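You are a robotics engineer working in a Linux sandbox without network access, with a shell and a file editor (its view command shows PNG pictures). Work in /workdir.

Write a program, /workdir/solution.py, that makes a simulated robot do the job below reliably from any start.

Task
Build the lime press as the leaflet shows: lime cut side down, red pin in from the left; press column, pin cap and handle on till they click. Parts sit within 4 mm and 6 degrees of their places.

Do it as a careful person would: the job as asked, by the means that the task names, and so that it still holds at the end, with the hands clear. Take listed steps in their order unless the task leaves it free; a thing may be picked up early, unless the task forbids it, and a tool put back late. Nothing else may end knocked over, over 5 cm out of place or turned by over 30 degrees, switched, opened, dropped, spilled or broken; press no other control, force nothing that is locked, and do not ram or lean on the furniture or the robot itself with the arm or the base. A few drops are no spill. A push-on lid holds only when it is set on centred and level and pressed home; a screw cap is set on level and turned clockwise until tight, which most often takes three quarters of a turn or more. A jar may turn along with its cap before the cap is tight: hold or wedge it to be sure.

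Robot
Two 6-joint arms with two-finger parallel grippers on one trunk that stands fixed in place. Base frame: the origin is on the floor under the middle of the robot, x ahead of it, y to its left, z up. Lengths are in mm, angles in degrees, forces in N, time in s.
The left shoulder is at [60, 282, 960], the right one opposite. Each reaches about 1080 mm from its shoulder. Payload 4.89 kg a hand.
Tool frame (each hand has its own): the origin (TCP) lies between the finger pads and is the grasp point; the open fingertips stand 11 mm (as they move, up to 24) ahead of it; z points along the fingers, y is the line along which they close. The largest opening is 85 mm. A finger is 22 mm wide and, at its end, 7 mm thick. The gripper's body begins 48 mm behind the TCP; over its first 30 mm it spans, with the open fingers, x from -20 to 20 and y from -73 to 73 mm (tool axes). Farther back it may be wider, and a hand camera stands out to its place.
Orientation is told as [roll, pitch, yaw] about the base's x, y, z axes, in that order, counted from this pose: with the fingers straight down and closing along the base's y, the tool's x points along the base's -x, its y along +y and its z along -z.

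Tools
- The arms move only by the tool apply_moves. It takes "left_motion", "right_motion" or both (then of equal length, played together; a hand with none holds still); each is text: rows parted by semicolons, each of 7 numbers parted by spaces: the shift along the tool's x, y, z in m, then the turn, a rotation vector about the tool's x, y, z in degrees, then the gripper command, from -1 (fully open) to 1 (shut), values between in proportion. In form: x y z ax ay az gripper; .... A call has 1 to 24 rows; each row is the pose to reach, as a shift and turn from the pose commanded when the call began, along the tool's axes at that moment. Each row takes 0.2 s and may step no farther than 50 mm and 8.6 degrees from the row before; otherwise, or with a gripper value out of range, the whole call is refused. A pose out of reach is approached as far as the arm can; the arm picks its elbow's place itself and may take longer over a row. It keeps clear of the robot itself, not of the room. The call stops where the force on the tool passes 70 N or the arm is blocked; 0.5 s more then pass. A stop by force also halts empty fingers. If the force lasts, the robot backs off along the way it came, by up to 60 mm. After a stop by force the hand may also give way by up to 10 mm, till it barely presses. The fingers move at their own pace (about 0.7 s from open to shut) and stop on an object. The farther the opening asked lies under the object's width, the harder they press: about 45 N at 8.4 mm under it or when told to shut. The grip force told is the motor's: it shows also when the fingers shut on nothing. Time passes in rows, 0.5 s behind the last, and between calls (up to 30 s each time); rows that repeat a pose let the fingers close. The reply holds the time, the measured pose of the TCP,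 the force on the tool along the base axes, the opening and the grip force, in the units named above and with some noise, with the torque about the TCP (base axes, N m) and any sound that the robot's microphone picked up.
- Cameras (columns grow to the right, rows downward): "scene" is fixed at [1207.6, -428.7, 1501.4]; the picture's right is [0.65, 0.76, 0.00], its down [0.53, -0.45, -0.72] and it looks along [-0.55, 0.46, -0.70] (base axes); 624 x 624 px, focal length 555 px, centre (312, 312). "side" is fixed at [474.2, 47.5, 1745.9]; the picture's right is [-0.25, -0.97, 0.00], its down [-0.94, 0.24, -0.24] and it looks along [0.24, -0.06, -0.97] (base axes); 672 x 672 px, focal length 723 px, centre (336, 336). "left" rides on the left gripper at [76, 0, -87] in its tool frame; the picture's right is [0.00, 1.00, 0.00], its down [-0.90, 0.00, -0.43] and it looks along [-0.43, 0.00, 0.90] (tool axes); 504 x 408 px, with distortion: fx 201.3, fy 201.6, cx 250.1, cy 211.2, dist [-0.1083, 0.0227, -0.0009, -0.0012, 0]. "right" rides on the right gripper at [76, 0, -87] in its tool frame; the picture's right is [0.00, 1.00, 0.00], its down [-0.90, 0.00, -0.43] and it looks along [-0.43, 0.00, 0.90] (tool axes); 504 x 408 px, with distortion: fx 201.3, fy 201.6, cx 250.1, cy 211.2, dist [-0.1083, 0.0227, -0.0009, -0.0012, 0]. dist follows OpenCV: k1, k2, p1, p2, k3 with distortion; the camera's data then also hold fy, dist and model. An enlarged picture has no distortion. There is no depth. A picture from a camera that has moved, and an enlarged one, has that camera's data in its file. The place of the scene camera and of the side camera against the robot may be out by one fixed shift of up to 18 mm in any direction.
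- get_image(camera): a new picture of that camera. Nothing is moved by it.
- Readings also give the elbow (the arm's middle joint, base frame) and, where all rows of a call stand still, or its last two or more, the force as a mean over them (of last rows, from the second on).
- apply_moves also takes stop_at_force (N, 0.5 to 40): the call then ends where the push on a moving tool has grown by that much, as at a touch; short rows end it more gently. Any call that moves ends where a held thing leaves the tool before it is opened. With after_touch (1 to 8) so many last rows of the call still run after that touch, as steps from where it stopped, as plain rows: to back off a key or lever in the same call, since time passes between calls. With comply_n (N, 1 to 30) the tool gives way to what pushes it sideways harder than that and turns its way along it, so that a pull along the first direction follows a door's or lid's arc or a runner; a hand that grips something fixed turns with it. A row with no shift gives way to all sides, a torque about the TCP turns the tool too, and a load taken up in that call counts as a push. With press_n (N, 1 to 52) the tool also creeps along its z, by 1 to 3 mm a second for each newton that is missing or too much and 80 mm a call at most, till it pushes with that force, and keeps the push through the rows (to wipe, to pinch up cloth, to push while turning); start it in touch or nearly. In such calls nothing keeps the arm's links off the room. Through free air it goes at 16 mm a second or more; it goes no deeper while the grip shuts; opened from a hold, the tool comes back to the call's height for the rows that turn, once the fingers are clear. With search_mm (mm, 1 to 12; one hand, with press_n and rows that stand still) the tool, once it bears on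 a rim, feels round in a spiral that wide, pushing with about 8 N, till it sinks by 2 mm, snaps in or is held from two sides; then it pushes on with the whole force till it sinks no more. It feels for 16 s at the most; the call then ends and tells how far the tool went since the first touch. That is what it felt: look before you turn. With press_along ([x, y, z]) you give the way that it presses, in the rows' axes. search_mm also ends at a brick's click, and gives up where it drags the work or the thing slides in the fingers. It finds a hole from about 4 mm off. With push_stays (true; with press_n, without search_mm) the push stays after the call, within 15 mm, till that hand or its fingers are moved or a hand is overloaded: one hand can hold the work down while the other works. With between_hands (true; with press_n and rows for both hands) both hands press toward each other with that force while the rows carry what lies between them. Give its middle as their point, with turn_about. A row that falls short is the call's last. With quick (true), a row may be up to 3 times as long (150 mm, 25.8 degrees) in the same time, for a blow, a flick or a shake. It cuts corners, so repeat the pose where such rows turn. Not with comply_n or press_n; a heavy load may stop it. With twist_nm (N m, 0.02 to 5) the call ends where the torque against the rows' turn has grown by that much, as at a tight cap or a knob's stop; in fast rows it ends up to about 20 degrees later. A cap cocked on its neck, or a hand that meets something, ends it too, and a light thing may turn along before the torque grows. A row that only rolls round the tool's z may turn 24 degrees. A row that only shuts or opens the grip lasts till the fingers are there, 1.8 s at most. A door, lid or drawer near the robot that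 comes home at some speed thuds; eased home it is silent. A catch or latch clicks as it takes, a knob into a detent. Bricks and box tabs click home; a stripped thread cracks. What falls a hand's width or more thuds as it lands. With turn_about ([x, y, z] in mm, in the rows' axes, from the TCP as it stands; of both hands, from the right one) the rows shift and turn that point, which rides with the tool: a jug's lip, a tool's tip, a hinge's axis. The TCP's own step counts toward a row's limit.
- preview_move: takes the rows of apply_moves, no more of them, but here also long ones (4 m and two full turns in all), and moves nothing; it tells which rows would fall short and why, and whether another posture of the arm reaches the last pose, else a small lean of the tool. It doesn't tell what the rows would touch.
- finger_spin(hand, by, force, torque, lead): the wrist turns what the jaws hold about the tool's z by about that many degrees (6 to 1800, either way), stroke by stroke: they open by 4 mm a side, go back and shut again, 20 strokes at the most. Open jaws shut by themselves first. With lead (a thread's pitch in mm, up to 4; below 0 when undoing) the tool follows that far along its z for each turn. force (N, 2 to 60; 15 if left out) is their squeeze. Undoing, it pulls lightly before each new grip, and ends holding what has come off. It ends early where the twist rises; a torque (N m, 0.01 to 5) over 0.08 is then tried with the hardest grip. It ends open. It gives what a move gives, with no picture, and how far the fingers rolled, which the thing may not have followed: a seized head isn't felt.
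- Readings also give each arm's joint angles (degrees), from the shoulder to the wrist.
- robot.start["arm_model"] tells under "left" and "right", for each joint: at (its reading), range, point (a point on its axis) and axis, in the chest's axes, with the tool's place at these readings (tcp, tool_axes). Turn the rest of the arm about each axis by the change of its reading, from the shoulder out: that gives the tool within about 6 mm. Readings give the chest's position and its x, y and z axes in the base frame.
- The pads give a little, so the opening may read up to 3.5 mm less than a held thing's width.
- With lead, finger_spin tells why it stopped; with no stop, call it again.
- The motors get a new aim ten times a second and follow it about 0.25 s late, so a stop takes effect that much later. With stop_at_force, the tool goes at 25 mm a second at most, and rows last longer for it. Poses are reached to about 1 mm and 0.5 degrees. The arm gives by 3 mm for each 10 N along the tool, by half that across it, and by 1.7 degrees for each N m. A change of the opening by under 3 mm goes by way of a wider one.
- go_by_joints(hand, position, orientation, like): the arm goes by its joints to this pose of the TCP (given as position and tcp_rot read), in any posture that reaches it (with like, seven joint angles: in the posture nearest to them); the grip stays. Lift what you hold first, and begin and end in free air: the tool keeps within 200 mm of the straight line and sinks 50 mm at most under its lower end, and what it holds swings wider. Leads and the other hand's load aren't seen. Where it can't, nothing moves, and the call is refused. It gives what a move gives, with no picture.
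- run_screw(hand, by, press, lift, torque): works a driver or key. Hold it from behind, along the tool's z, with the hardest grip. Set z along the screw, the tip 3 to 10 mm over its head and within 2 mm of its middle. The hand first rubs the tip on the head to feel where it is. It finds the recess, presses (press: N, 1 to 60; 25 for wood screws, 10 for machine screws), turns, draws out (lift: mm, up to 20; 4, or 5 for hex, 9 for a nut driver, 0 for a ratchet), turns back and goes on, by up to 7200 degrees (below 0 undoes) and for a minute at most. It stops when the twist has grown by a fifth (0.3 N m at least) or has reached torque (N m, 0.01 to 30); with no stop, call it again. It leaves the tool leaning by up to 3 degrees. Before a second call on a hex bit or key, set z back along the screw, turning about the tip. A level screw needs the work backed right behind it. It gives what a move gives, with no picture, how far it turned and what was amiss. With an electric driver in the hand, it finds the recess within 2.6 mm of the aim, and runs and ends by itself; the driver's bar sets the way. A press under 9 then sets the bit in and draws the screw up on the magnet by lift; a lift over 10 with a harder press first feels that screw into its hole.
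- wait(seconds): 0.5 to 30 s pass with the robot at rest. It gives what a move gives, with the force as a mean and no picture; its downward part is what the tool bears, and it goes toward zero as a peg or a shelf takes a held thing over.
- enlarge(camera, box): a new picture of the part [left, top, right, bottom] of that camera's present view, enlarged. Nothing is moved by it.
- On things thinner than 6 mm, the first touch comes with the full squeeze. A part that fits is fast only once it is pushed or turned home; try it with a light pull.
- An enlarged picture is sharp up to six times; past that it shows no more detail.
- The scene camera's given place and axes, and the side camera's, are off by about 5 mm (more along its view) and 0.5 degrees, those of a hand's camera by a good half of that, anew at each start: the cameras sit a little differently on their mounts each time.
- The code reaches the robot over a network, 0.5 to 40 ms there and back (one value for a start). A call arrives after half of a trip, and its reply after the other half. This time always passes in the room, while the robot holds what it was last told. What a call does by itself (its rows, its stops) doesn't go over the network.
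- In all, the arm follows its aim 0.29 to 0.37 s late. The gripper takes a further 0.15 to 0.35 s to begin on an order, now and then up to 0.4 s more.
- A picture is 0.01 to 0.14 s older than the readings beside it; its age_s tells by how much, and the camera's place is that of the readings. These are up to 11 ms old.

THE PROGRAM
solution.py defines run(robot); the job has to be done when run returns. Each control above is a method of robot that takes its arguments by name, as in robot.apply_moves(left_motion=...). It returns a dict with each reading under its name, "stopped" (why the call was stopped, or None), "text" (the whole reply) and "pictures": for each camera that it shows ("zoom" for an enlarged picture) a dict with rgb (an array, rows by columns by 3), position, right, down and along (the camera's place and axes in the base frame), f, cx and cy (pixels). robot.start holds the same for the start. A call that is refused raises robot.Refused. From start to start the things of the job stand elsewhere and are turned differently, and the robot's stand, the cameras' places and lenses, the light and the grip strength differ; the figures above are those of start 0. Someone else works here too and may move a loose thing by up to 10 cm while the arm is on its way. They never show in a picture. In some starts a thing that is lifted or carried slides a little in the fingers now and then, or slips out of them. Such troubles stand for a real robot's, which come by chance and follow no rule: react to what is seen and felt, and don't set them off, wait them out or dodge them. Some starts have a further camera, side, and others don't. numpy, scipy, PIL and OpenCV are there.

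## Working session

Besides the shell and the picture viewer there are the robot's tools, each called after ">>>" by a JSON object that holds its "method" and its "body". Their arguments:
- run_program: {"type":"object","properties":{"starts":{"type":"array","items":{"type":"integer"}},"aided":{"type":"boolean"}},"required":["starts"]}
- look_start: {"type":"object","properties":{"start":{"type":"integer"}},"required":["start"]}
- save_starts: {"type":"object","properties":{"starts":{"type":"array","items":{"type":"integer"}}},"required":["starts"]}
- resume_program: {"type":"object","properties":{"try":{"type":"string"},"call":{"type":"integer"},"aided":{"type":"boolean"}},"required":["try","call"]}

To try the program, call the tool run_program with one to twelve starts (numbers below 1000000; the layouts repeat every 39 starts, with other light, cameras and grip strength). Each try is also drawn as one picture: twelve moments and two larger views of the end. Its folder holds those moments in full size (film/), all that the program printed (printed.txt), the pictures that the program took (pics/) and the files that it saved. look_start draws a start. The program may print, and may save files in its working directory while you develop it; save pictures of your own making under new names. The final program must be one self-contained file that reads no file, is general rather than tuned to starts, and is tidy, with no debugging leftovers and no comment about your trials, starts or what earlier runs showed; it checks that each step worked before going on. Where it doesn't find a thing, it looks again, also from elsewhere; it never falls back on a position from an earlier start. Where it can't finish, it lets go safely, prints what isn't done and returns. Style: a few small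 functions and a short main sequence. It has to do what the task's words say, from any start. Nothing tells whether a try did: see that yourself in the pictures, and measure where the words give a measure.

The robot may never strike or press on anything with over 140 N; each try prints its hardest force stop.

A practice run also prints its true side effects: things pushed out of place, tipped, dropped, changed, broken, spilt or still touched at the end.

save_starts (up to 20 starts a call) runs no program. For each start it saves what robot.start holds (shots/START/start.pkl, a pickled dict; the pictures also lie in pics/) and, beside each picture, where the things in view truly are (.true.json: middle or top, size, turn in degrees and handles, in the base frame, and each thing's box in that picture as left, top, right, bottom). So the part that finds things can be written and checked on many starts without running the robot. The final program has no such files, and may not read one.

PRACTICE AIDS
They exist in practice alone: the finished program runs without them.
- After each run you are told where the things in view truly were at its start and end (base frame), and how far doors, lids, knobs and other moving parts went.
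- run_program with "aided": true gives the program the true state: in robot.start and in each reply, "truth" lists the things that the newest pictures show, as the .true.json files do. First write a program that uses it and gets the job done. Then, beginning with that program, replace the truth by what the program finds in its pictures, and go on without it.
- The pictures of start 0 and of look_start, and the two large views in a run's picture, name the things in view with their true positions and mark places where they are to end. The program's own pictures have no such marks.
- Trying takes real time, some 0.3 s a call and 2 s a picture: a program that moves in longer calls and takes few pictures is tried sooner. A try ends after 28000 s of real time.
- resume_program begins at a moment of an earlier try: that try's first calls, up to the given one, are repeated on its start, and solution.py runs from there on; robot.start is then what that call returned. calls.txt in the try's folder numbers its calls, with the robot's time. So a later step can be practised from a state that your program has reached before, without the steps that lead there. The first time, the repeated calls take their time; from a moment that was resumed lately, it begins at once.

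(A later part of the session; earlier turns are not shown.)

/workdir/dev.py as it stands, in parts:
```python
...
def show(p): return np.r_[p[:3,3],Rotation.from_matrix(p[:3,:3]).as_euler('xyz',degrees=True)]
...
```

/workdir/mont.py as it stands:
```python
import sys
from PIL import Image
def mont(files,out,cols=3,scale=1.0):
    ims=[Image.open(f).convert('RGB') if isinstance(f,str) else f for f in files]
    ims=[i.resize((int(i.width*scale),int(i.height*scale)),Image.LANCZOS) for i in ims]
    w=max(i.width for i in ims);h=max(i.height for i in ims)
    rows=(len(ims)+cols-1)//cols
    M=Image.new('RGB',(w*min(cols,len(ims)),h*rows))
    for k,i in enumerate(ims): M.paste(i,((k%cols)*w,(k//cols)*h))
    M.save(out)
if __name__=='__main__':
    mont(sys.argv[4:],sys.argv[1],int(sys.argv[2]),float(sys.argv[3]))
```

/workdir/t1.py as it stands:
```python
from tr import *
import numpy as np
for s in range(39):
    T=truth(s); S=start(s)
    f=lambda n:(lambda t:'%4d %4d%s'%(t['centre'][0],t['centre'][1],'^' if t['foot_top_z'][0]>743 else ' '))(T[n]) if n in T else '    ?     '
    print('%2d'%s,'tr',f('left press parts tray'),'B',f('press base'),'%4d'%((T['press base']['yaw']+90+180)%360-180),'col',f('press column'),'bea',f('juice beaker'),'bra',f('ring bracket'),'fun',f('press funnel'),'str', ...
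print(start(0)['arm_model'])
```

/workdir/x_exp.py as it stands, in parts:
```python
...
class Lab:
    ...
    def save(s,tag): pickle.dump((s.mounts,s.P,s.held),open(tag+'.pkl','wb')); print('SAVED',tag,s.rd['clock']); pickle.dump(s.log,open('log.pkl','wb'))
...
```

```bash
cd /workdir && cat x_exp.py e3.py e5.py mk.py dev.py tr.py
```

```text
import pickle, base64
np.set_printoptions(precision=2,suppress=True,linewidth=170)
class Lab:
    def __init__(s,robot,state=None):
        s.r=robot; s.rd=dict(robot.start); s.L=Hand(robot,'left',s.rd); s.R=Hand(robot,'right',s.rd)
        s.mounts={'left':np.zeros(6),'right':np.zeros(6)}; s.P={}; s.held={}; s.log=[]
        for h in (s.L,s.R): h.asked_gap=0 if h.read('grip_force')>5 else h.gap
        if state: s.mounts,s.P,s.held=state
    def save(s,tag): pickle.dump((s.mounts,s.P,s.held),open(tag+'.pkl','wb')); print('SAVED',tag,s.rd['clock']); pickle.dump(s.log,open('log.pkl','wb'))
    def say(s,h,tag=''):
        r=s.rd; k=h.side
        print(tag,k[0],'t',r['clock'],r[k+'_position'],r[k+'_tcp_rot'],'F',r[k+'_ft_force'],'T',r[k+'_wrist_torque'],'gap',r[k+'_finger_gap'],r[k+'_grip_force'],(r['stopped'] or '')[:90],[l[:260] for l in r['text'].split('\n') if not l.startswith(('left_','right_','left joints','right joints','chest','clock','stopped in'))])
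    def view(s,h,names,poses=None):
        poses=poses or {}
        P={**s.P,**{n:hh.pose@g for hh in (s.L,s.R) if hh.side in s.held for n,g in [s.held[hh.side]]},**poses}
        pts=np.vstack([apply(P[n],SHAPES[n].points) for n in names])
        pic=h.picture(pts); s.log.append((h.side,names,dict(P),pic,h.pose,h.gap))
        return pic,P
    def screens(s,h,P,but):
        b=hand_boxes(h.gap)[:7]
        return np.concatenate([apply(h.pose,Shape(*[box(*c.T) for c in b],spacing=50).triangles)]+[apply(p,SHAPES[n].triangles) for n,p in P.items() if n!=but])
    def see(s,h,name,spread=(5,5,1,0,0,5),reaches=(5,4,3,2,1.5,1,.7,.7)):
        pic,P=s.view(h,[name]); v=View(h.side,pic,s.mounts,s.screens(h,P,name))
        p=fit(SHAPES[name],P[name],[v],np.array(spread,float),reaches)
        print('  see',name,difference(P[name],p),'%.2f'%agreement(SHAPES[name],p,[v]))
        return p
    def fly(s,h,goal,z=930,gap=None):
        up=lambda p:shift(0,0,max(0,z-p[2,3]))@p
        h.move(up(h.pose),up(goal),goal,gap=gap)
    def park(s,h): s.fly(h,G((390,{'left':380,'right':-285}[h.side],1100)))
    def aim(s,h,target,R,dist,off=12):
        C=R@CAMERA; ray=(C@turn(X,off))[:3,2]
        return shift(np.asarray(target)-dist*ray-C[:3,3])@R
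    def calibrate(s,h):
        views=[]; B=s.P['base']; sg=SIDES[h.side]
        for yaw,tilt,d in ((-90*sg,0,270),(0,0,270),(0,30,260),(90*sg,0,270),(130*sg,0,300)):
            s.fly(h,s.aim(h,apply(B,(0,0,17)),G((0,0,0),yaw,tilt),d),z=950)
            pic,P=s.view(h,['base']); views.append(View(h.side,pic,s.mounts,s.screens(h,P,'base')))
        s.P['base']=fit(SHAPES['base'],B,views,np.array([5,5,1,0,0,3.]),(12,12,8,6,4,3,2,1,1,1),[h.side])
        print('calib',h.side,s.mounts[h.side],difference(B,s.P['base']),[round(agreement(SHAPES['base'],s.P['base'],[v]),2) for v in views])
    def pick(s,h,name,g,width,close=0,lift=50,z=930,open_by=16):
        s.fly(h,s.P[name]@g@shift(0,0,-80),gap=85,z=z)
        s.P[name]=s.see(h,name)
        h.move(s.P[name]@g@shift(0,0,-30),gap=min(85,width+open_by))
        h.move(s.P[name]@g@shift(0,0,-3),step=10); h.settle(s.P[name]@g); s.say(h,'at')
        before=s.P.pop(name); held=inv(h.pose)@before; held[1,3]=inv(g)[1,3]; print('  held vs plan',difference(inv(g),held))
        s.held[h.side]=(name,held)
        h.set_gap(close); s.say(h,'shut')
        h.move(shift(0,0,lift)@h.pose,step=20); s.say(h,'lift')
        if h.gap<width-8:
            print('LOST'); s.held.pop(h.side); s.P[name]=before; h.set_gap(85); h.move(shift(0,0,40)@h.pose); s.P[name]=s.see(h,name,(15,15,1,0,0,15),(15,12,8,5,3,2,1))
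            return s.pick(h,name,g,width,close,lift,z,open_by)
        s.see(h,name,(1.5,1.5,1.5,2,2,2),(2,1.5,1,.7,.7))
    def off(s,h,Q,tag=''):
        print('  off',tag,difference(Q,h.pose@s.held[h.side][1]))
    def release(s,h,gap,back=70):
        n,g=s.held.pop(h.side); s.P[n]=h.pose@g
        h.set_gap(gap); h.move(h.pose@shift(0,0,-back),step=20)
    def true(s,*names):
        T={t['name']:t for t in s.r.wait(seconds=.5).get('truth',[])}
        for n in names:
            for k,t in T.items():
                if k==NAMES[n]: print('  TRUE',k,t['centre'],t['yaw'],t['tilt'],t['foot_top_z'])
NAMES={'base':'press base','column':'press column','beaker':'juice beaker','bracket':'ring bracket','funnel':'press funnel','strainer':'press strainer','lime':'key lime half','lever':'press lever','pin':'pivot pin','cap':'pin cap','handle':'lever handle'}
def G(p,yaw=0,tilt=0): return shift(p)@turn(Z,yaw)@turn(Y,-tilt)@DOWN
def from_truth(T):
    P={}
    for n,k in NAMES.items():
        if k not in T: continue
        t=T[k]; c=np.array(t['centre'],float); foot=t['foot_top_z'][0]; R=turn(Z,t['yaw']+90)
        if n in('pin','cap','handle','lever'):
            if n in('pin','cap'): R=turn(Z,t['yaw']-90)
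            P[n]=shift(c)@R@shift({'pin':(0,14,0),'cap':(0,8,0),'handle':(35,0,0),'lever':(57,0,4.5)}[n])
        else: P[n]=shift(c[0],c[1],745 if foot>743 else 740)@R@shift(43.5*(n=='bracket'),0,0)
    return P
def press(s,h,d,force,search=None,n=4):
    o=dict(press_n=force,press_along=(h.pose[:3,:3].T@unit(d)).round(5).tolist())
    if search: o['search_mm']=search
    t=s.rd['clock']; h.play([h.pose]*n,**o); s.say(h,'press%s %.1fs'%(force,s.rd['clock']-t))
def relsee(s,h,target):
    n,g=s.held[h.side]
    pic,P=s.view(h,[n]); out=[]
    v=View(h.side,pic,s.mounts,s.screens(h,P,n)); p=fit(SHAPES[n],P[n],[v],np.array([1.5,1.5,1.5,1,1,1.]),(2,1.5,1,.7,.7)); print('  held',n,difference(P[n],p),'%.2f'%agreement(SHAPES[n],p,[v]))
    pic,P=s.view(h,[target]); v=View(h.side,pic,s.mounts,s.screens(h,P,target)); q=fit(SHAPES[target],P[target],[v],np.array([1.5,1.5,1.5,.2,.2,1.]),(2,1.5,1,.7,.7)); print('  target',target,difference(P[target],q),'%.2f'%agreement(SHAPES[target],q,[v]))
    return p,q
def put(s,h,target,rel,above,force=6,search=4,z=930,gap=60,back=70,err=(0,0,0),hover=15):
    n,g=s.held[h.side]
    s.fly(h,shift(0,0,above+hover)@s.P[target]@rel@inv(g),z=z)
    p,q=relsee(s,h,target); s.P[target]=q; g=inv(h.pose)@p; s.held[h.side]=n,g; Q=q@rel
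    if n in('beaker','funnel','strainer','lime'): Q=Q@turn(Z,heading((inv(Q)@p)[:3,0]))
    h.move(shift(0,0,above)@Q@shift(err)@inv(g),step=10); s.off(h,Q,'pre')
    press(s,h,-Z,force,search); s.off(h,Q)
    s.release(h,gap,back)
def facing(s,n,yaw=0): s.P[n]=shift(s.P[n][:3,3])@turn(Z,yaw)
def settle(h,goal,d,tol=.45):
    for i in range(5):
        h.move(goal,step=10); e=goal[:3,3]-h.pose[:3,3]
        if norm(np.cross(e,d))<tol: break
    print('  settled',i,e)
def put(s,h,target,rel,above,force=6,search=4,z=930,gap=60,back=70,err=(0,0,0),hover=15,tol=1.5,comply=None,d=-Z,click=0):
    n,g=s.held[h.side]
    s.fly(h,shift(-d*(above+hover))@s.P[target]@rel@inv(g),z=z)
    p,q=relsee(s,h,target); s.P[target]=q; g=inv(h.pose)@p; s.held[h.side]=n,g; Q=q@rel
    if n in('beaker','funnel','strainer','lime'): Q=Q@turn(Z,heading((inv(Q)@p)[:3,0]))
    settle(h,shift(-d*above)@Q@shift(err)@inv(g),d); s.off(h,Q,'pre')
    left=lambda:(Q[:3,3]-(h.pose@g)[:3,3])@d
    o={'comply_n':comply} if comply else {}
    h.play(between(h.side,h.pose,shift(d*(left()+2))@h.pose,4),stop_at_force=5,**o); s.say(h,'feel'); s.off(h,Q)
    for i in range(3):
        if left()<tol: break
        press(s,h,d,force,search); s.off(h,Q)
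    if left()>tol+2: s.save('stuck'); raise Trouble('stuck')
    if gap: s.release(h,gap,back)

def inhand(s,h,v,n,g):
    T=h.pose; pivot=T@shift(0,0,10)
    guesses=[pivot@turn(Y,a)@inv(pivot)@T@g for a in (-15,-10,-5,0,5,10,15)]
    p=search(SHAPES[n],guesses,[v],lattice(T[:3,0],T[:3,2],16,2),2,np.array([2,2,2,2,2,2.]))
    print('  held',n,'tool-frame change',difference(pivot,p@inv(T@g)@pivot),'%.2f'%agreement(SHAPES[n],p,[v])); return p
def relsee(s,h,target):
    n,g=s.held[h.side]
    pic,P=s.view(h,[n]); p=inhand(s,h,View(h.side,pic,s.mounts,s.screens(h,P,n)),n,g); s.held[h.side]=n,inv(h.pose)@p
    pic,P=s.view(h,[target]); v=View(h.side,pic,s.mounts,s.screens(h,P,target)); q=fit(SHAPES[target],P[target],[v],np.array([1.5,1.5,1.5,.2,.2,1.]),(2,1.5,1,.7,.7)); print('  target',target,difference(P[target],q),'%.2f'%agreement(SHAPES[target],q,[v]))
    return p,q
def first(s):
    L,R=s.L,s.R
    s.mounts={'left':np.array([0.97,0.55,2.77,-0.02,0.13,0.34]),'right':np.array([-1.42,-1.57,-0.5,-0.21,0.03,0.1])}
    s.park(R); facing(s,'column',7)
    s.pick(L,'column',G((0,0,112),-90),30)
    put(s,L,'base',shift(55,0,6.5),14,force=15,gap=None)
    h=L; press(s,h,-Z,20,None,5); Q=s.P['base']@shift(55,0,6); s.off(h,Q)
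    p0=h.pose; h.move(shift(0,0,25)@p0,step=5); s.say(h,'liftbase'); s.true('base','column')
    c=shift(s.P['base'][:3,3]); h.move(shift(0,0,25)@c@turn(Z,40)@inv(c)@p0); s.true('base','column'); h.move(shift(0,0,25)@p0)
    h.feel(shift(0,0,-3)@p0,15); s.say(h,'down'); press(s,h,-Z,4,None,5)
    s.release(h,50); s.P['column']=Q; s.P['base']=s.see(L,'base',(3,3,.5,0,0,2)); s.P['column']=s.P['base']@shift(55,0,6); s.true('base','column'); s.park(L); s.save('column')
    facing(s,'beaker'); s.pick(R,'beaker',G((0,0,46),-60,12),49)
    put(s,R,'base',shift(-20,0,12),9,4,gap=62,back=110); s.park(R)
    s.pick(L,'bracket',G((0,0,35),0),39)
    put(s,L,'column',shift(0,0,75.5),72,z=970,gap=52,back=90,comply=2)
    s.P['bracket']=s.see(L,'bracket',(2,2,2,1,1,2))
    facing(s,'funnel'); s.pick(L,'funnel',G((0,0,23+18),0),59,open_by=14)
    put(s,L,'bracket',shift(-75,0,-10.3),16,force=4,gap=70,back=70,hover=20,tol=3)
    s.P['funnel']=s.see(L,'funnel',(2,2,2,1,1,0)); s.park(L)
    facing(s,'strainer'); s.pick(R,'strainer',G((0,0,8.5+20.6),0),51,open_by=14)
    put(s,R,'funnel',shift(0,0,25),10,force=4,gap=62,back=70,tol=2.5)
    s.P['strainer']=s.see(R,'strainer',(2,2,2,1,1,0))
    facing(s,'lime'); s.pick(R,'lime',G((0,0,6+22.2),0),42,close=37,open_by=14)
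    put(s,R,'strainer',shift(0,0,10.4),8,force=3,gap=54,back=70,tol=2.5)
    s.P['lime']=s.see(R,'lime',(2,2,2,0,0,0)); s.save('lime')
def lever(s):
    L,R=s.L,s.R
    s.pick(R,'lever',G((-42,0,-5+24)),12,open_by=16)
    h=R;n='lever';d=-Z; g=s.held['right'][1]
    s.fly(h,s.P['column']@shift(30,-70,180)@inv(g),z=960)
    p,q=relsee(s,h,'column'); s.P['column']=q; g=inv(h.pose)@p; s.held[h.side]=n,g; Q=q@shift(0,0,133)
    h.move(shift(0,0,45)@Q@inv(g)); settle(h,shift(0,0,24)@Q@inv(g),d); s.off(h,Q,'pre'); s.save('prelever')
    h.feel(shift(0,0,-30)@h.pose,3); s.say(h,'feel'); s.off(h,Q)
    press(s,h,d,4,None,8); s.off(h,Q); s.true('lever','lime')
    s.see(R,'lever',(1,1,2,1,5,1))
    s.release(h,28,60)
    s.P['lever']=s.see(R,'lever',(3,2,3,2,5,2)); print(difference(s.P['column'],s.P['lever'])); s.true('lever','lime','column'); s.park(R)
    g=s.aim(L,apply(Q,(-30,0,0)),G((0,0,0),-65,65),200); s.fly(L,g,z=1000); s.view(L,['lever','funnel']); L.picture(apply(Q,[(-15,15,-15),(15,15,15)]))
    s.save('lever')
def first(s):
    L,R=s.L,s.R
    s.mounts={'left':np.array([0.97,0.55,2.77,-0.02,0.13,0.34]),'right':np.array([-1.42,-1.57,-0.5,-0.21,0.03,0.1])}
    s.park(R); facing(s,'column',7)
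    s.pick(L,'column',G((0,0,112),-90),30)
    put(s,L,'base',shift(55,0,6.5),14,force=15,gap=None)
    h=L; press(s,h,-Z,20,None,5); Q=s.P['base']@shift(55,0,6); s.off(h,Q)
    p0=h.pose; h.move(shift(0,0,25)@p0,step=5); s.say(h,'liftbase'); s.true('base','column')
    c=shift(s.P['base'][:3,3]); h.move(shift(0,0,25)@c@turn(Z,40)@inv(c)@p0); s.true('base','column'); h.move(shift(0,0,25)@p0)
    h.feel(shift(0,0,-3)@p0,15); s.say(h,'down'); press(s,h,-Z,4,None,5)
    s.release(h,50); s.P['column']=Q; s.P['base']=s.see(L,'base',(3,3,.5,0,0,2)); s.P['column']=s.P['base']@shift(55,0,6); s.true('base','column'); s.park(L); s.save('column')
    facing(s,'beaker'); s.pick(R,'beaker',G((0,0,46),-60,12),49)
    put(s,R,'base',shift(-20,0,12),9,4,gap=62,back=110); s.park(R)
    s.pick(L,'bracket',G((0,0,35),0),39)
    put(s,L,'column',shift(0,0,75.5),72,z=970,gap=52,back=90,comply=2)
    s.P['bracket']=s.see(L,'bracket',(2,2,2,1,1,2))
    facing(s,'funnel'); s.pick(L,'funnel',G((0,0,23+18),0),59,open_by=14)
    put(s,L,'bracket',shift(-75,0,-10.3),16,force=4,gap=70,back=70,hover=20,tol=3)
    s.P['funnel']=s.see(L,'funnel',(2,2,2,1,1,0)); s.park(L)
    facing(s,'strainer'); s.pick(R,'strainer',G((0,0,8.5+20.6),0),51,open_by=14)
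    put(s,R,'funnel',shift(0,0,25),10,force=4,gap=62,back=70,tol=2.5)
    s.P['strainer']=s.see(R,'strainer',(2,2,2,1,1,0))
    facing(s,'lime'); s.pick(R,'lime',G((0,0,6+22.2),0),42,close=37,open_by=14)
    put(s,R,'strainer',shift(0,0,10.4),8,force=3,gap=54,back=70,tol=2.5)
    s.P['lime']=s.see(R,'lime',(2,2,2,0,0,0)); s.save('lime')
def lever(s):
    L,R=s.L,s.R
    s.pick(R,'lever',G((-42,0,-5+24)),12,open_by=16)
    h=R;n='lever';d=-Z; g=s.held['right'][1]
    s.fly(h,s.P['column']@shift(30,-70,180)@inv(g),z=960)
    p,q=relsee(s,h,'column'); s.P['column']=q; g=inv(h.pose)@p; s.held[h.side]=n,g; Q=q@shift(0,0,133)
    h.move(shift(0,0,45)@Q@inv(g)); settle(h,shift(0,0,24)@Q@inv(g),d); s.off(h,Q,'pre'); s.save('prelever')
    h.feel(shift(0,0,-30)@h.pose,3); s.say(h,'feel'); s.off(h,Q)
    press(s,h,d,4,None,8); s.off(h,Q); s.true('lever','lime')
    s.see(R,'lever',(1,1,2,1,5,1))
    s.release(h,28,60)
    s.P['lever']=s.see(R,'lever',(3,2,3,2,5,2)); print(difference(s.P['column'],s.P['lever'])); s.true('lever','lime','column'); s.park(R)
    g=s.aim(L,apply(Q,(-30,0,0)),G((0,0,0),-65,65),200); s.fly(L,g,z=1000); s.view(L,['lever','funnel']); L.picture(apply(Q,[(-15,15,-15),(15,15,15)]))
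    s.save('lever')
def run(robot):
    s=Lab(robot,STATE); first(s); lever(s)
import sys,glob,base64
src=''.join(open(f).read() for f in sorted(glob.glob('src/[a-e]_*.py')))+open('x_exp.py').read()
if len(sys.argv)>2: src+='STATE=pickle.loads(base64.b64decode(%r))\n'%base64.b64encode(open(sys.argv[2],'rb').read())
open('solution.py','w').write(src+open(sys.argv[1]).read())
import glob, json, pickle, os
from PIL import Image
def load_src(names=None):
    G=globals()
    for f in sorted(glob.glob('/workdir/src/*.py')):
        if names is None or os.path.basename(f)[0] in names: exec(compile(open(f).read(),f,'exec'),G)
load_src()
np.set_printoptions(precision=2,suppress=True,linewidth=160)
def pic(path):
    p=json.load(open(path[:-4]+'.json')); p['rgb']=np.array(Image.open(path).convert('RGB')); return p
def draw(view,items,k=2,crop=None):
    im=cv2.resize(view.rgb,None,fx=k,fy=k,interpolation=cv2.INTER_CUBIC)
    allp=[]
    for shape,pose in items:
        _,px,_=view.outline(shape,pose); allp.append(px)
        for u in (px+.5)*k-.5: cv2.circle(im,(int(round(u[0]*8)),int(round(u[1]*8))),8,(255,0,255),-1,cv2.LINE_AA,3)
    im=Image.fromarray(im)
    if crop is not None and len(np.vstack(allp)):
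        a=np.vstack(allp)*k; im=im.crop((*(a.min(0)-crop).astype(int),*(a.max(0)+crop).astype(int)))
    return im
from mont import mont
def show(p): return np.r_[p[:3,3],Rotation.from_matrix(p[:3,:3]).as_euler('xyz',degrees=True)]
def ortho(view,origin,u,v,ur,vr,k=8,grid=5):
    us=np.arange(ur[0],ur[1],1/k); vs=np.arange(vr[1],vr[0],-1/k)
    P=np.asarray(origin)+us[None,:,None]*np.asarray(u)+vs[:,None,None]*np.asarray(v)
    im=sample(view.rgb,view.project(P)).copy(); ov=im.copy()
    for a in range(int(np.ceil(ur[0]/grid))*grid,int(ur[1]),grid):
        x=int(round((a-ur[0])*k)); cv2.line(ov,(x,0),(x,len(vs)),(0,255,255),1)
        if a%(2*grid)==0: cv2.putText(im,str(a),(x+1,10),0,.36,(255,0,0),1);cv2.putText(ov,str(a),(x+1,10),0,.36,(255,0,0),1)
    for a in range(int(np.ceil(vr[0]/grid))*grid,int(vr[1]),grid):
        y=int(round((vr[1]-a)*k)); cv2.line(ov,(0,y),(len(us),y),(0,255,255),1)
        if a%(2*grid)==0: cv2.putText(im,str(a),(0,y-2),0,.36,(255,0,0),1);cv2.putText(ov,str(a),(0,y-2),0,.36,(255,0,0),1)
    return Image.fromarray(cv2.addWeighted(im,.7,ov,.3,0))
import json,glob,pickle
def truth(s):
    T={}
    for f in sorted(glob.glob(f'/workdir/shots/{s}/pics/*.true.json')):
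        for t in json.load(open(f))['things']: T[t['name']]=t
    return T
def start(s): return pickle.load(open(f'/workdir/shots/{s}/start.pkl','rb'))
```

```bash
cd /workdir && cat runs/023_start38/printed.txt | head -60; python3 t1.py; ls runs; cat shots/38/pics/000_side.true.json | head -c 3500
```

```text
  see column [ 0.83 -0.04 -0.77 -0.    0.   -0.07] 0.48
at l t 13.4 [709.1, 338.4, 850.9] [0.0, 0.3, -83.4] F [0.1, -0.6, -0.3] T [-0.02, -0.01, -0.01] gap 46.5 0.1  []
  held vs plan [ 0.   -0.89  0.34 -0.3   0.    0.33]
shut l t 14.9 [709.0, 338.3, 850.9] [-0.1, 0.3, -83.4] F [-1.2, 0.4, 0.3] T [-0.01, 0.02, 0.0] gap 29.8 28.6  []
lift l t 16.4 [709.4, 339.1, 899.9] [0.0, 0.3, -83.4] F [0.3, -1.0, -2.5] T [0.0, 0.0, 0.02] gap 29.8 28.5  []
  see column [-0.1  -0.21  0.58 -0.15  0.33 -0.47] 0.47
  held column tool-frame change [ 1.13  0.61 -0.88  0.25 -0.28  0.54] 0.46
  target base [-0.12 -0.08 -0.01  0.1   0.15  0.  ] 0.61
  settled 1 [ 0.03 -0.09  0.23]
  off pre [ 0.11 -0.04 13.77 -0.08 -0.1   0.15]
feel l t 27.6 [711.6, 15.6, 857.6] [0.2, 0.5, -95.2] F [-0.9, -0.3, -2.9] T [0.0, 0.01, -0.01] gap 29.8 28.5 stopped in row 4 (left hand): the force on the tool changed by as much as was asked; the c []
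  off  [ 0.11  0.14  1.07 -0.18 -0.1   0.15]
press20 1.7s l t 29.3 [711.7, 15.9, 856.4] [0.2, 0.6, -95.2] F [-4.9, 5.5, 17.5] T [0.02, 0.22, 0.0] gap 29.8 28.6  ['heard: snap']
  off  [ 0.18  0.64  0.37 -0.08 -0.1   0.15]
Traceback (most recent call last):
  File "solution.py", line 627, in run
    s=Lab(robot,STATE); first(s); lever(s)
                        ~~~~~^^^
  File "solution.py", line 594, in first
    p0=h.pose; h.move(shift(0,0,25)@p0,step=5); s.say(h,'liftbase'); s.true('base','column')
               ~~~~~~^^^^^^^^^^^^^^^^^^^^^^^^^
  File "solution.py", line 434, in move
    raise Trouble(f"the {self.side} hand did not arrive ({stopped or 'out of reach'})")
<run_path>.Trouble: the left hand did not arrive (out of reach)
 0 tr  762  210  B  803   11   -11 col  638   41  bea  814 -309  bra  732  260^ fun  952  211  str  706 -361  lim  635  -40  
 1 tr  712  110  B  762  -88   166 col  879   91  bea  563 -418  bra  832  270  fun  780  152^ str  618  -90  lim  634 -338^ 
 2 tr  712  160  B  764  -50    -2 col  771  302  bea  769 -276^ bra  664  200^ fun  780  202^ str  601 -396  lim  725 -404  
 3 tr     ?      B  874  -32   165 col  738   14  bea 1051 -295  bra  814  200^ fun 1027   51  str  795 -399  lim 1034 -190  
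 4 tr  862  160  B  893  -33    -3 col 1054  217  bea  944 -275^ bra  814  200^ fun  903   86  str  839 -294^ lim  718 -374  
 5 tr  812  210  B  858   15    15 col  716  -24  bea  890 -204^ bra  764  250^ fun  876  365  str  890 -308  lim  667 -309  
 6 tr  762  210  B  748   -5    -2 col  919  160  bea  844 -225^ bra  714  250^ fun  839  132  str  916   13  lim  777 -362  
 7 tr  662  160  B  673  -31   -12 col  807  221  bea  812 -358  bra  773  308  fun  610  332  str  593 -292^ lim  621 -413  
 8 tr  762  160  B  849  -37    -8 col  668  -58  bea  619 -380  bra  714  200^ fun  918  184  str  920 -154  lim  715 -289^ 
 9 tr  811  211  B  810    7     5 col  964  -43  bea  973 -183  bra  831  219^ fun  923  189^ str  880 -344  lim  799 -380  
10 tr  862  210  B  794   15    -9 col  847  166^ bea  836 -241^ bra  814  250^ fun  883  343  str 1016 -298  lim  822 -364  
11 tr  812  160  B  743  -34  -159 col  972  144  bea  862 -276^ bra  764  200^ fun  806  316  str  900 -404  lim  798 -412  
12 tr  862  160  B  889  -24     4 col  903  330  bea 1041 -324  bra  814  200^ fun 1024   96  str  941 -277^ lim  845 -353  
13 tr  812  210  B  832    7    10 col  802  350  bea  834 -218^ bra  764  250^ fun  970  281  str  851 -354  lim  694   13  
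14 tr  712  210  B  725   14    -6 col  879   45  bea  705 -356  bra  661  349  fun  738  167  str  744 -202^ lim  793 -356  
15 tr  712  210  B  747   29    -7 col  874  195  bea  584 -330  bra  664  250^ fun  600   28  str  833 -308  lim  736 -336  
16 tr  762  210  B  783   25    -5 col  630   88  bea  799 -337  bra  714  250^ fun  874  364  str  720 -248^ lim  629 -314  
17 tr  762  110  B  802  -78     0 col  948  188  bea  652 -423  bra  764   90^ fun  921   52  str  769 -407  lim  640 -121  
18 tr  762  160  B  779  -50     3 col  762  276  bea  738 -366  bra  714  200^ fun  887  284  str  776 -254^ lim  944 -203  
19 tr  862  210  B  851   14   163 col  787  347  bea  922 -243^ bra  814  250^ fun 1023  283  str  834 -376  lim 1014 -294  
20 tr  712  110  B  769  -71     4 col  778  286  bea  818 -411  bra  664  150^ fun  780  152^ str  633  -75  lim  678 -478  
21 tr  712  210  B  753   25    -2 col  594   81  bea  877 -171  bra  664  250^ fun  673  378  str  829 -307  lim  607  -16  
22 tr  662  160  B  682  -37   171 col  551    0  bea  830 -279  bra  614  200^ fun  580  295  str  837 -176  lim  661 -409  
23 tr  712  210  B  772   -4     0 col  701  167^ bea  738 -200^ bra  664  250^ fun  834  340  str  718 -363  lim  819 -329  
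24 tr  712  160  B  733  -36     4 col  717  283  bea  765 -382  bra  664  200^ fun  865  151  str  722 -275^ lim  570 -355  
25 tr  712  210  B  736   25     4 col  819  179^ bea  573  -42  bra  664  250^ fun  779  351  str  901 -207  lim  562   34  
26 tr  762  210  B  779   15    -5 col  917  323  bea  780 -191^ bra  714  250^ fun  800  354  str  604  -32  lim  733 -356  
27 tr  862  160  B  963  -28    13 col  884   92^ bea  896 -379  bra  814  200^ fun  801   13  str  741  -94  lim  932 -267^ 
28 tr  712  210  B  696   19     3 col  819  144^ bea  807 -234^ bra  664  250^ fun  871   43  str  733 -328  lim  594 -318  
29 tr  762  210  B  768   30     2 col  921   44  bea  829 -333  bra  714  250^ fun  869  288^ str  947 -294  lim  655 -347  
30 tr  612  110  B  559  -82  -168 col  615   83^ bea  605 -464  bra  608  280  fun  769    9  str  785 -287  lim  643 -318^ 
31 tr  812  110  B  805  -80   179 col  809  257  bea  998 -365  bra  764  150^ fun  974  142  str  866 -454  lim  776 -449  
32 tr  612  210  B  706   10  -177 col  772  131  bea  490 -341  bra  564  250^ fun  760  268  str  802 -286  lim  684 -349  
33 tr     ?      B  851  -85   -11 col  873   60^ bea 1028 -149  bra  814  150^ fun 1022  147  str  740 -446  lim  882 -339^ 
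34 tr  762  210  B  810    0    -5 col  928  365  bea  844 -225^ bra  714  250^ fun  649   14  str  766 -246^ lim  711 -328  
35 tr  712  110  B  732  -90     0 col  560   40  bea  603 -119  bra  664  150^ fun  741  235  str  786 -344^ lim  559 -376  
36 tr  812  210  B  803   35     1 col  958   29  bea  906 -330  bra  764  250^ fun  971  308  str  888 -208^ lim  734 -330  
37 tr  712  210  B  737    6    -8 col  563  134  bea  877 -274  bra  664  250^ fun  871  273  str  663 -378  lim  774 -337  
38 tr  612  210  B  657   21    -5 col  708  338  bea  668 -355  bra  564  250^ fun  507  -16  str  582 -332  lim  461 -136  
{'left': {'at': [0.06, 11.33, 0.0, 93.4, 104.73, 89.98, 0.07], 'range': [[-170.0, 170.0], [-95.0, 112.0], [0.0, 0.0], [2.0, 164.0], [-66.0, 273.0], [-170.0, 170.0], [-175.0, 175.0]], 'point': [[60.0, 420.0, 0.0], [59.9, 282.0, 0.0], [59.9, 282.0, 0.0], [143.5, 412.9, 416.7], [522.6, 412.5, 317.1], [522.4, 285.5, 317.1], [622.5, 285.4, 217.1]], 'axis': [[0.0, 0.0, -1.0], [0.0011, 1.0, 0.0], [0.0, 0.0, 0.0], [0.0011, 1.0, 0.0], [-0.0011, -1.0, 0.0], [1.0, -0.0011, 0.0001], [-0.0001, 0.0003, 1.0]], 'slides': [False, False, False, False, False, False, False], 'tcp': [622.5, 285.3, 75.0], 'tool_axes': [[-1.0, -0.0002, -0.0001], [-0.0002, 1.0, -0.0003], [0.0001, -0.0003, -1.0]]}, 'right': {'at': [-0.02, -7.85, 0.0, 112.09, 104.24, 89.99, -0.02], 'range': [[-170.0, 170.0], [-95.0, 112.0], [0.0, 0.0], [2.0, 164.0], [-66.0, 273.0], [-170.0, 170.0], [-175.0, 175.0]], 'point': [[60.0, -420.0, 0.0], [60.1, -282.0, 0.0], [60.1, -282.0, 0.0], [2.0, -413.0, 421.0], [381.9, -413.1, 324.6], [382.0, -286.1, 324.6], [482.0, -286.2, 224.6]], 'axis': [[0.0, 0.0, 1.0], [0.0004, 1.0, 0.0], [0.0, 0.0, 0.0], [0.0004, 1.0, 0.0], [-0.0004, -1.0, 0.0], [-1.0, 0.0004, -0.0001], [0.0001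, 0.0001, -1.0]], 'slides': [False, False, False, False, False, False, False], 'tcp': [482.0, -286.1, 82.6], 'tool_axes': [[-1.0, 0.0, -0.0001], [0.0, 1.0, 0.0001], [0.0001, 0.0001, -1.0]]}}
003_start0
004_start1
005_start0
006_start0
007_start0
008_start0
008_start21
008_start30
009_start0
010_start0
011_start38
012_start38
013_start38
014_start38
015_start38
016_start38
017_start38
018_start38
019_start38
020_start38
021_start38
022_start38
023_start38
{"time_s": 0.0, "things": [{"name": "press base", "centre": [657.0, 21.0, 749.0], "size": [110.0, 170.0, 18.0], "yaw": -95.0, "tilt": 0, "foot_top_z": [740.0, 757.0], "box": [326, 277, 395, 377]}, {"name": "juice beaker", "centre": [668.0, -355.0, 766.0], "size": [49.0, 49.0, 52.0], "yaw": -107.0, "tilt": 0, "foot_top_z": [740.0, 792.0], "box": [558, 301, 599, 336]}, {"name": "ring bracket", "centre": [564.0, 250.0, 762.0], "size": [63.0, 126.0, 34.0], "yaw": -90.0, "tilt": 0, "foot_top_z": [745.0, 779.0], "box": [208, 340, 247, 416]}, {"name": "press funnel", "centre": [507.0, -16.0, 756.0], "size": [58.0, 58.0, 32.0], "yaw": 114.0, "tilt": 0, "foot_top_z": [740.0, 772.0], "box": [366, 393, 402, 429]}, {"name": "press strainer", "centre": [582.0, -332.0, 748.0], "size": [50.0, 50.0, 16.0], "yaw": -105.0, "tilt": 0, "foot_top_z": [740.0, 756.0], "box": [549, 354, 582, 385]}, {"name": "key lime half", "centre": [461.0, -136.0, 751.0], "size": [42.0, 42.0, 22.0], "yaw": 76.0, "tilt": 0, "foot_top_z": [740.0, 762.0], "box": [442, 428, 467, 453]}, {"name": "press lever", "centre": [651.0, -125.0, 759.0], "size": [42.0, 28.0, 134.0], "yaw": -90.0, "tilt": 90, "foot_top_z": [745.0, 773.0], "box": [432, 291, 456, 367]}, {"name": "pivot pin", "centre": [552.0, 161.0, 756.0], "size": [22.0, 22.0, 56.0], "yaw": 90.0, "tilt": 90, "foot_top_z":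 [745.0, 767.0], "box": [262, 379, 296, 392]}, {"name": "press column", "centre": [708.0, 338.0, 812.0], "size": [38.0, 38.0, 145.0], "yaw": -83.0, "tilt": 0, "foot_top_z": [740.0, 885.0], "box": [150, 268, 192, 308]}, {"name": "pin cap", "centre": [524.0, -135.0, 756.0], "size": [22.0, 22.0, 16.0], "yaw": 92.0, "tilt": 90, "foot_top_z": [745.0, 767.0], "box": [448, 396, 460, 409]}, {"name": "lever handle", "centre": [552.0, -185.0, 757.0], "size": [24.0, 24.0, 70.0], "yaw": -90.0, "tilt": 90, "foot_top_z": [745.0, 769.0], "box": [474, 364, 491, 407]}, {"name": "left press parts tray", "centre": [612.0, 210.0, 754.0], "size": [200.0, 260.0, 28.0], "yaw": -90.0, "tilt": 0, "foot_top_z": [740.0, 768.0], "box": [191, 280, 311, 427]}, {"name": "right press parts tray", "centre": [612.0, -180.0, 748.0], "size": [200.0, 260.0, 16.0], "yaw": -90.0, "tilt": 0, "foot_top_z": [740.0, 756.0], "box": [417, 280, 540, 428]}]}
```

View /workdir/start0/pics/000_side.png

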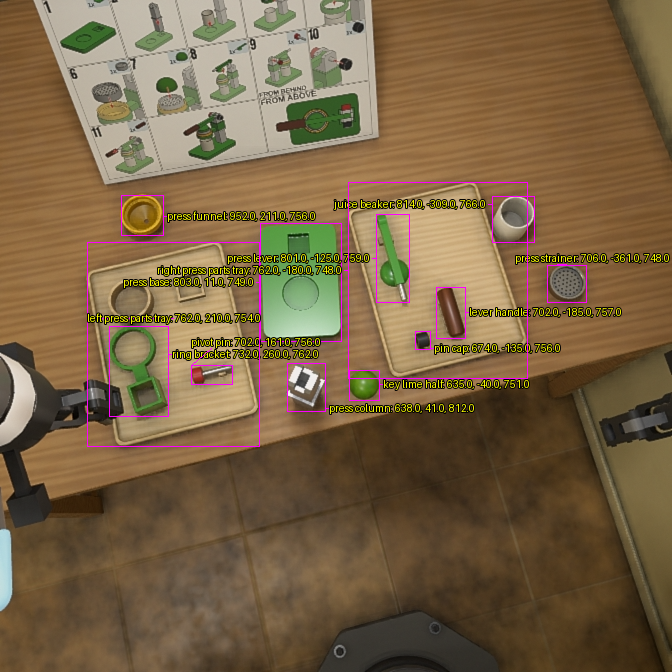

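```bash
cd /workdir && cat > t4.py <<'E'
from dev import *
log=pickle.load(open('runs/016_start38/log.pkl','rb'))
ims=[]
for i,(side,names,P,p,pose,gap) in enumerate(log):
    if names[0] in('pin','cap','handle','lever') and len(names)==1:
        print(i,side,names,show(pose)); f='v/tmp%d.png'%i; Image.fromarray(p['rgb']).save(f); ims.append(f)
os.system('python3 mont.py v/m.png 4 0.75 '+' '.join(ims[:20]))
E
python3 t4.py
```

```text
14 right ['lever'] [ 673.  -125.7  894.7  179.9   -0.2 -179.9]
15 right ['lever'] [ 570.7 -125.7  871.2  179.9   44.9  179.8]
16 right ['lever'] [ 640.  -182.7  885.6 -179.9   35.  -100. ]
17 right ['lever'] [ 641.1 -100.6  895.  -179.9   20.   109.9]
18 right ['lever'] [ 638.  -142.6  895.8 -179.9    0.1   50.4]
19 right ['handle'] [ 583.  -184.2  854.1  179.8    0.3  179.8]
20 right ['handle'] [ 547.5 -215.1  856.1  179.8   34.7 -100.4]
21 right ['handle'] [ 550.1 -182.3  858.9  179.7   20.1  110.2]
22 right ['handle'] [ 531.8 -209.2  855.3 -179.9   -0.1   50. ]
23 right ['cap'] [ 556.4 -134.4  853.6 -179.9   -0.3 -179.9]
24 right ['cap'] [ 518.5 -165.2  853.7  179.9   35.  -100.2]
25 right ['cap'] [ 522.5 -131.6  859.5  179.9   20.2  110. ]
26 right ['cap'] [ 502.7 -159.   853.2  179.9   -0.2   50.2]
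32 left ['pin'] [584.9 159.9 854.1 179.9  -0.1 180. ]
33 left ['pin'] [545.9 189.1 855.4 180.   35.  100. ]
34 left ['pin'] [ 551.5  158.1  857.5  179.8   20.2 -110.1]
35 left ['pin'] [531.2 185.1 854.3 179.8  -0.3 -50. ]
```

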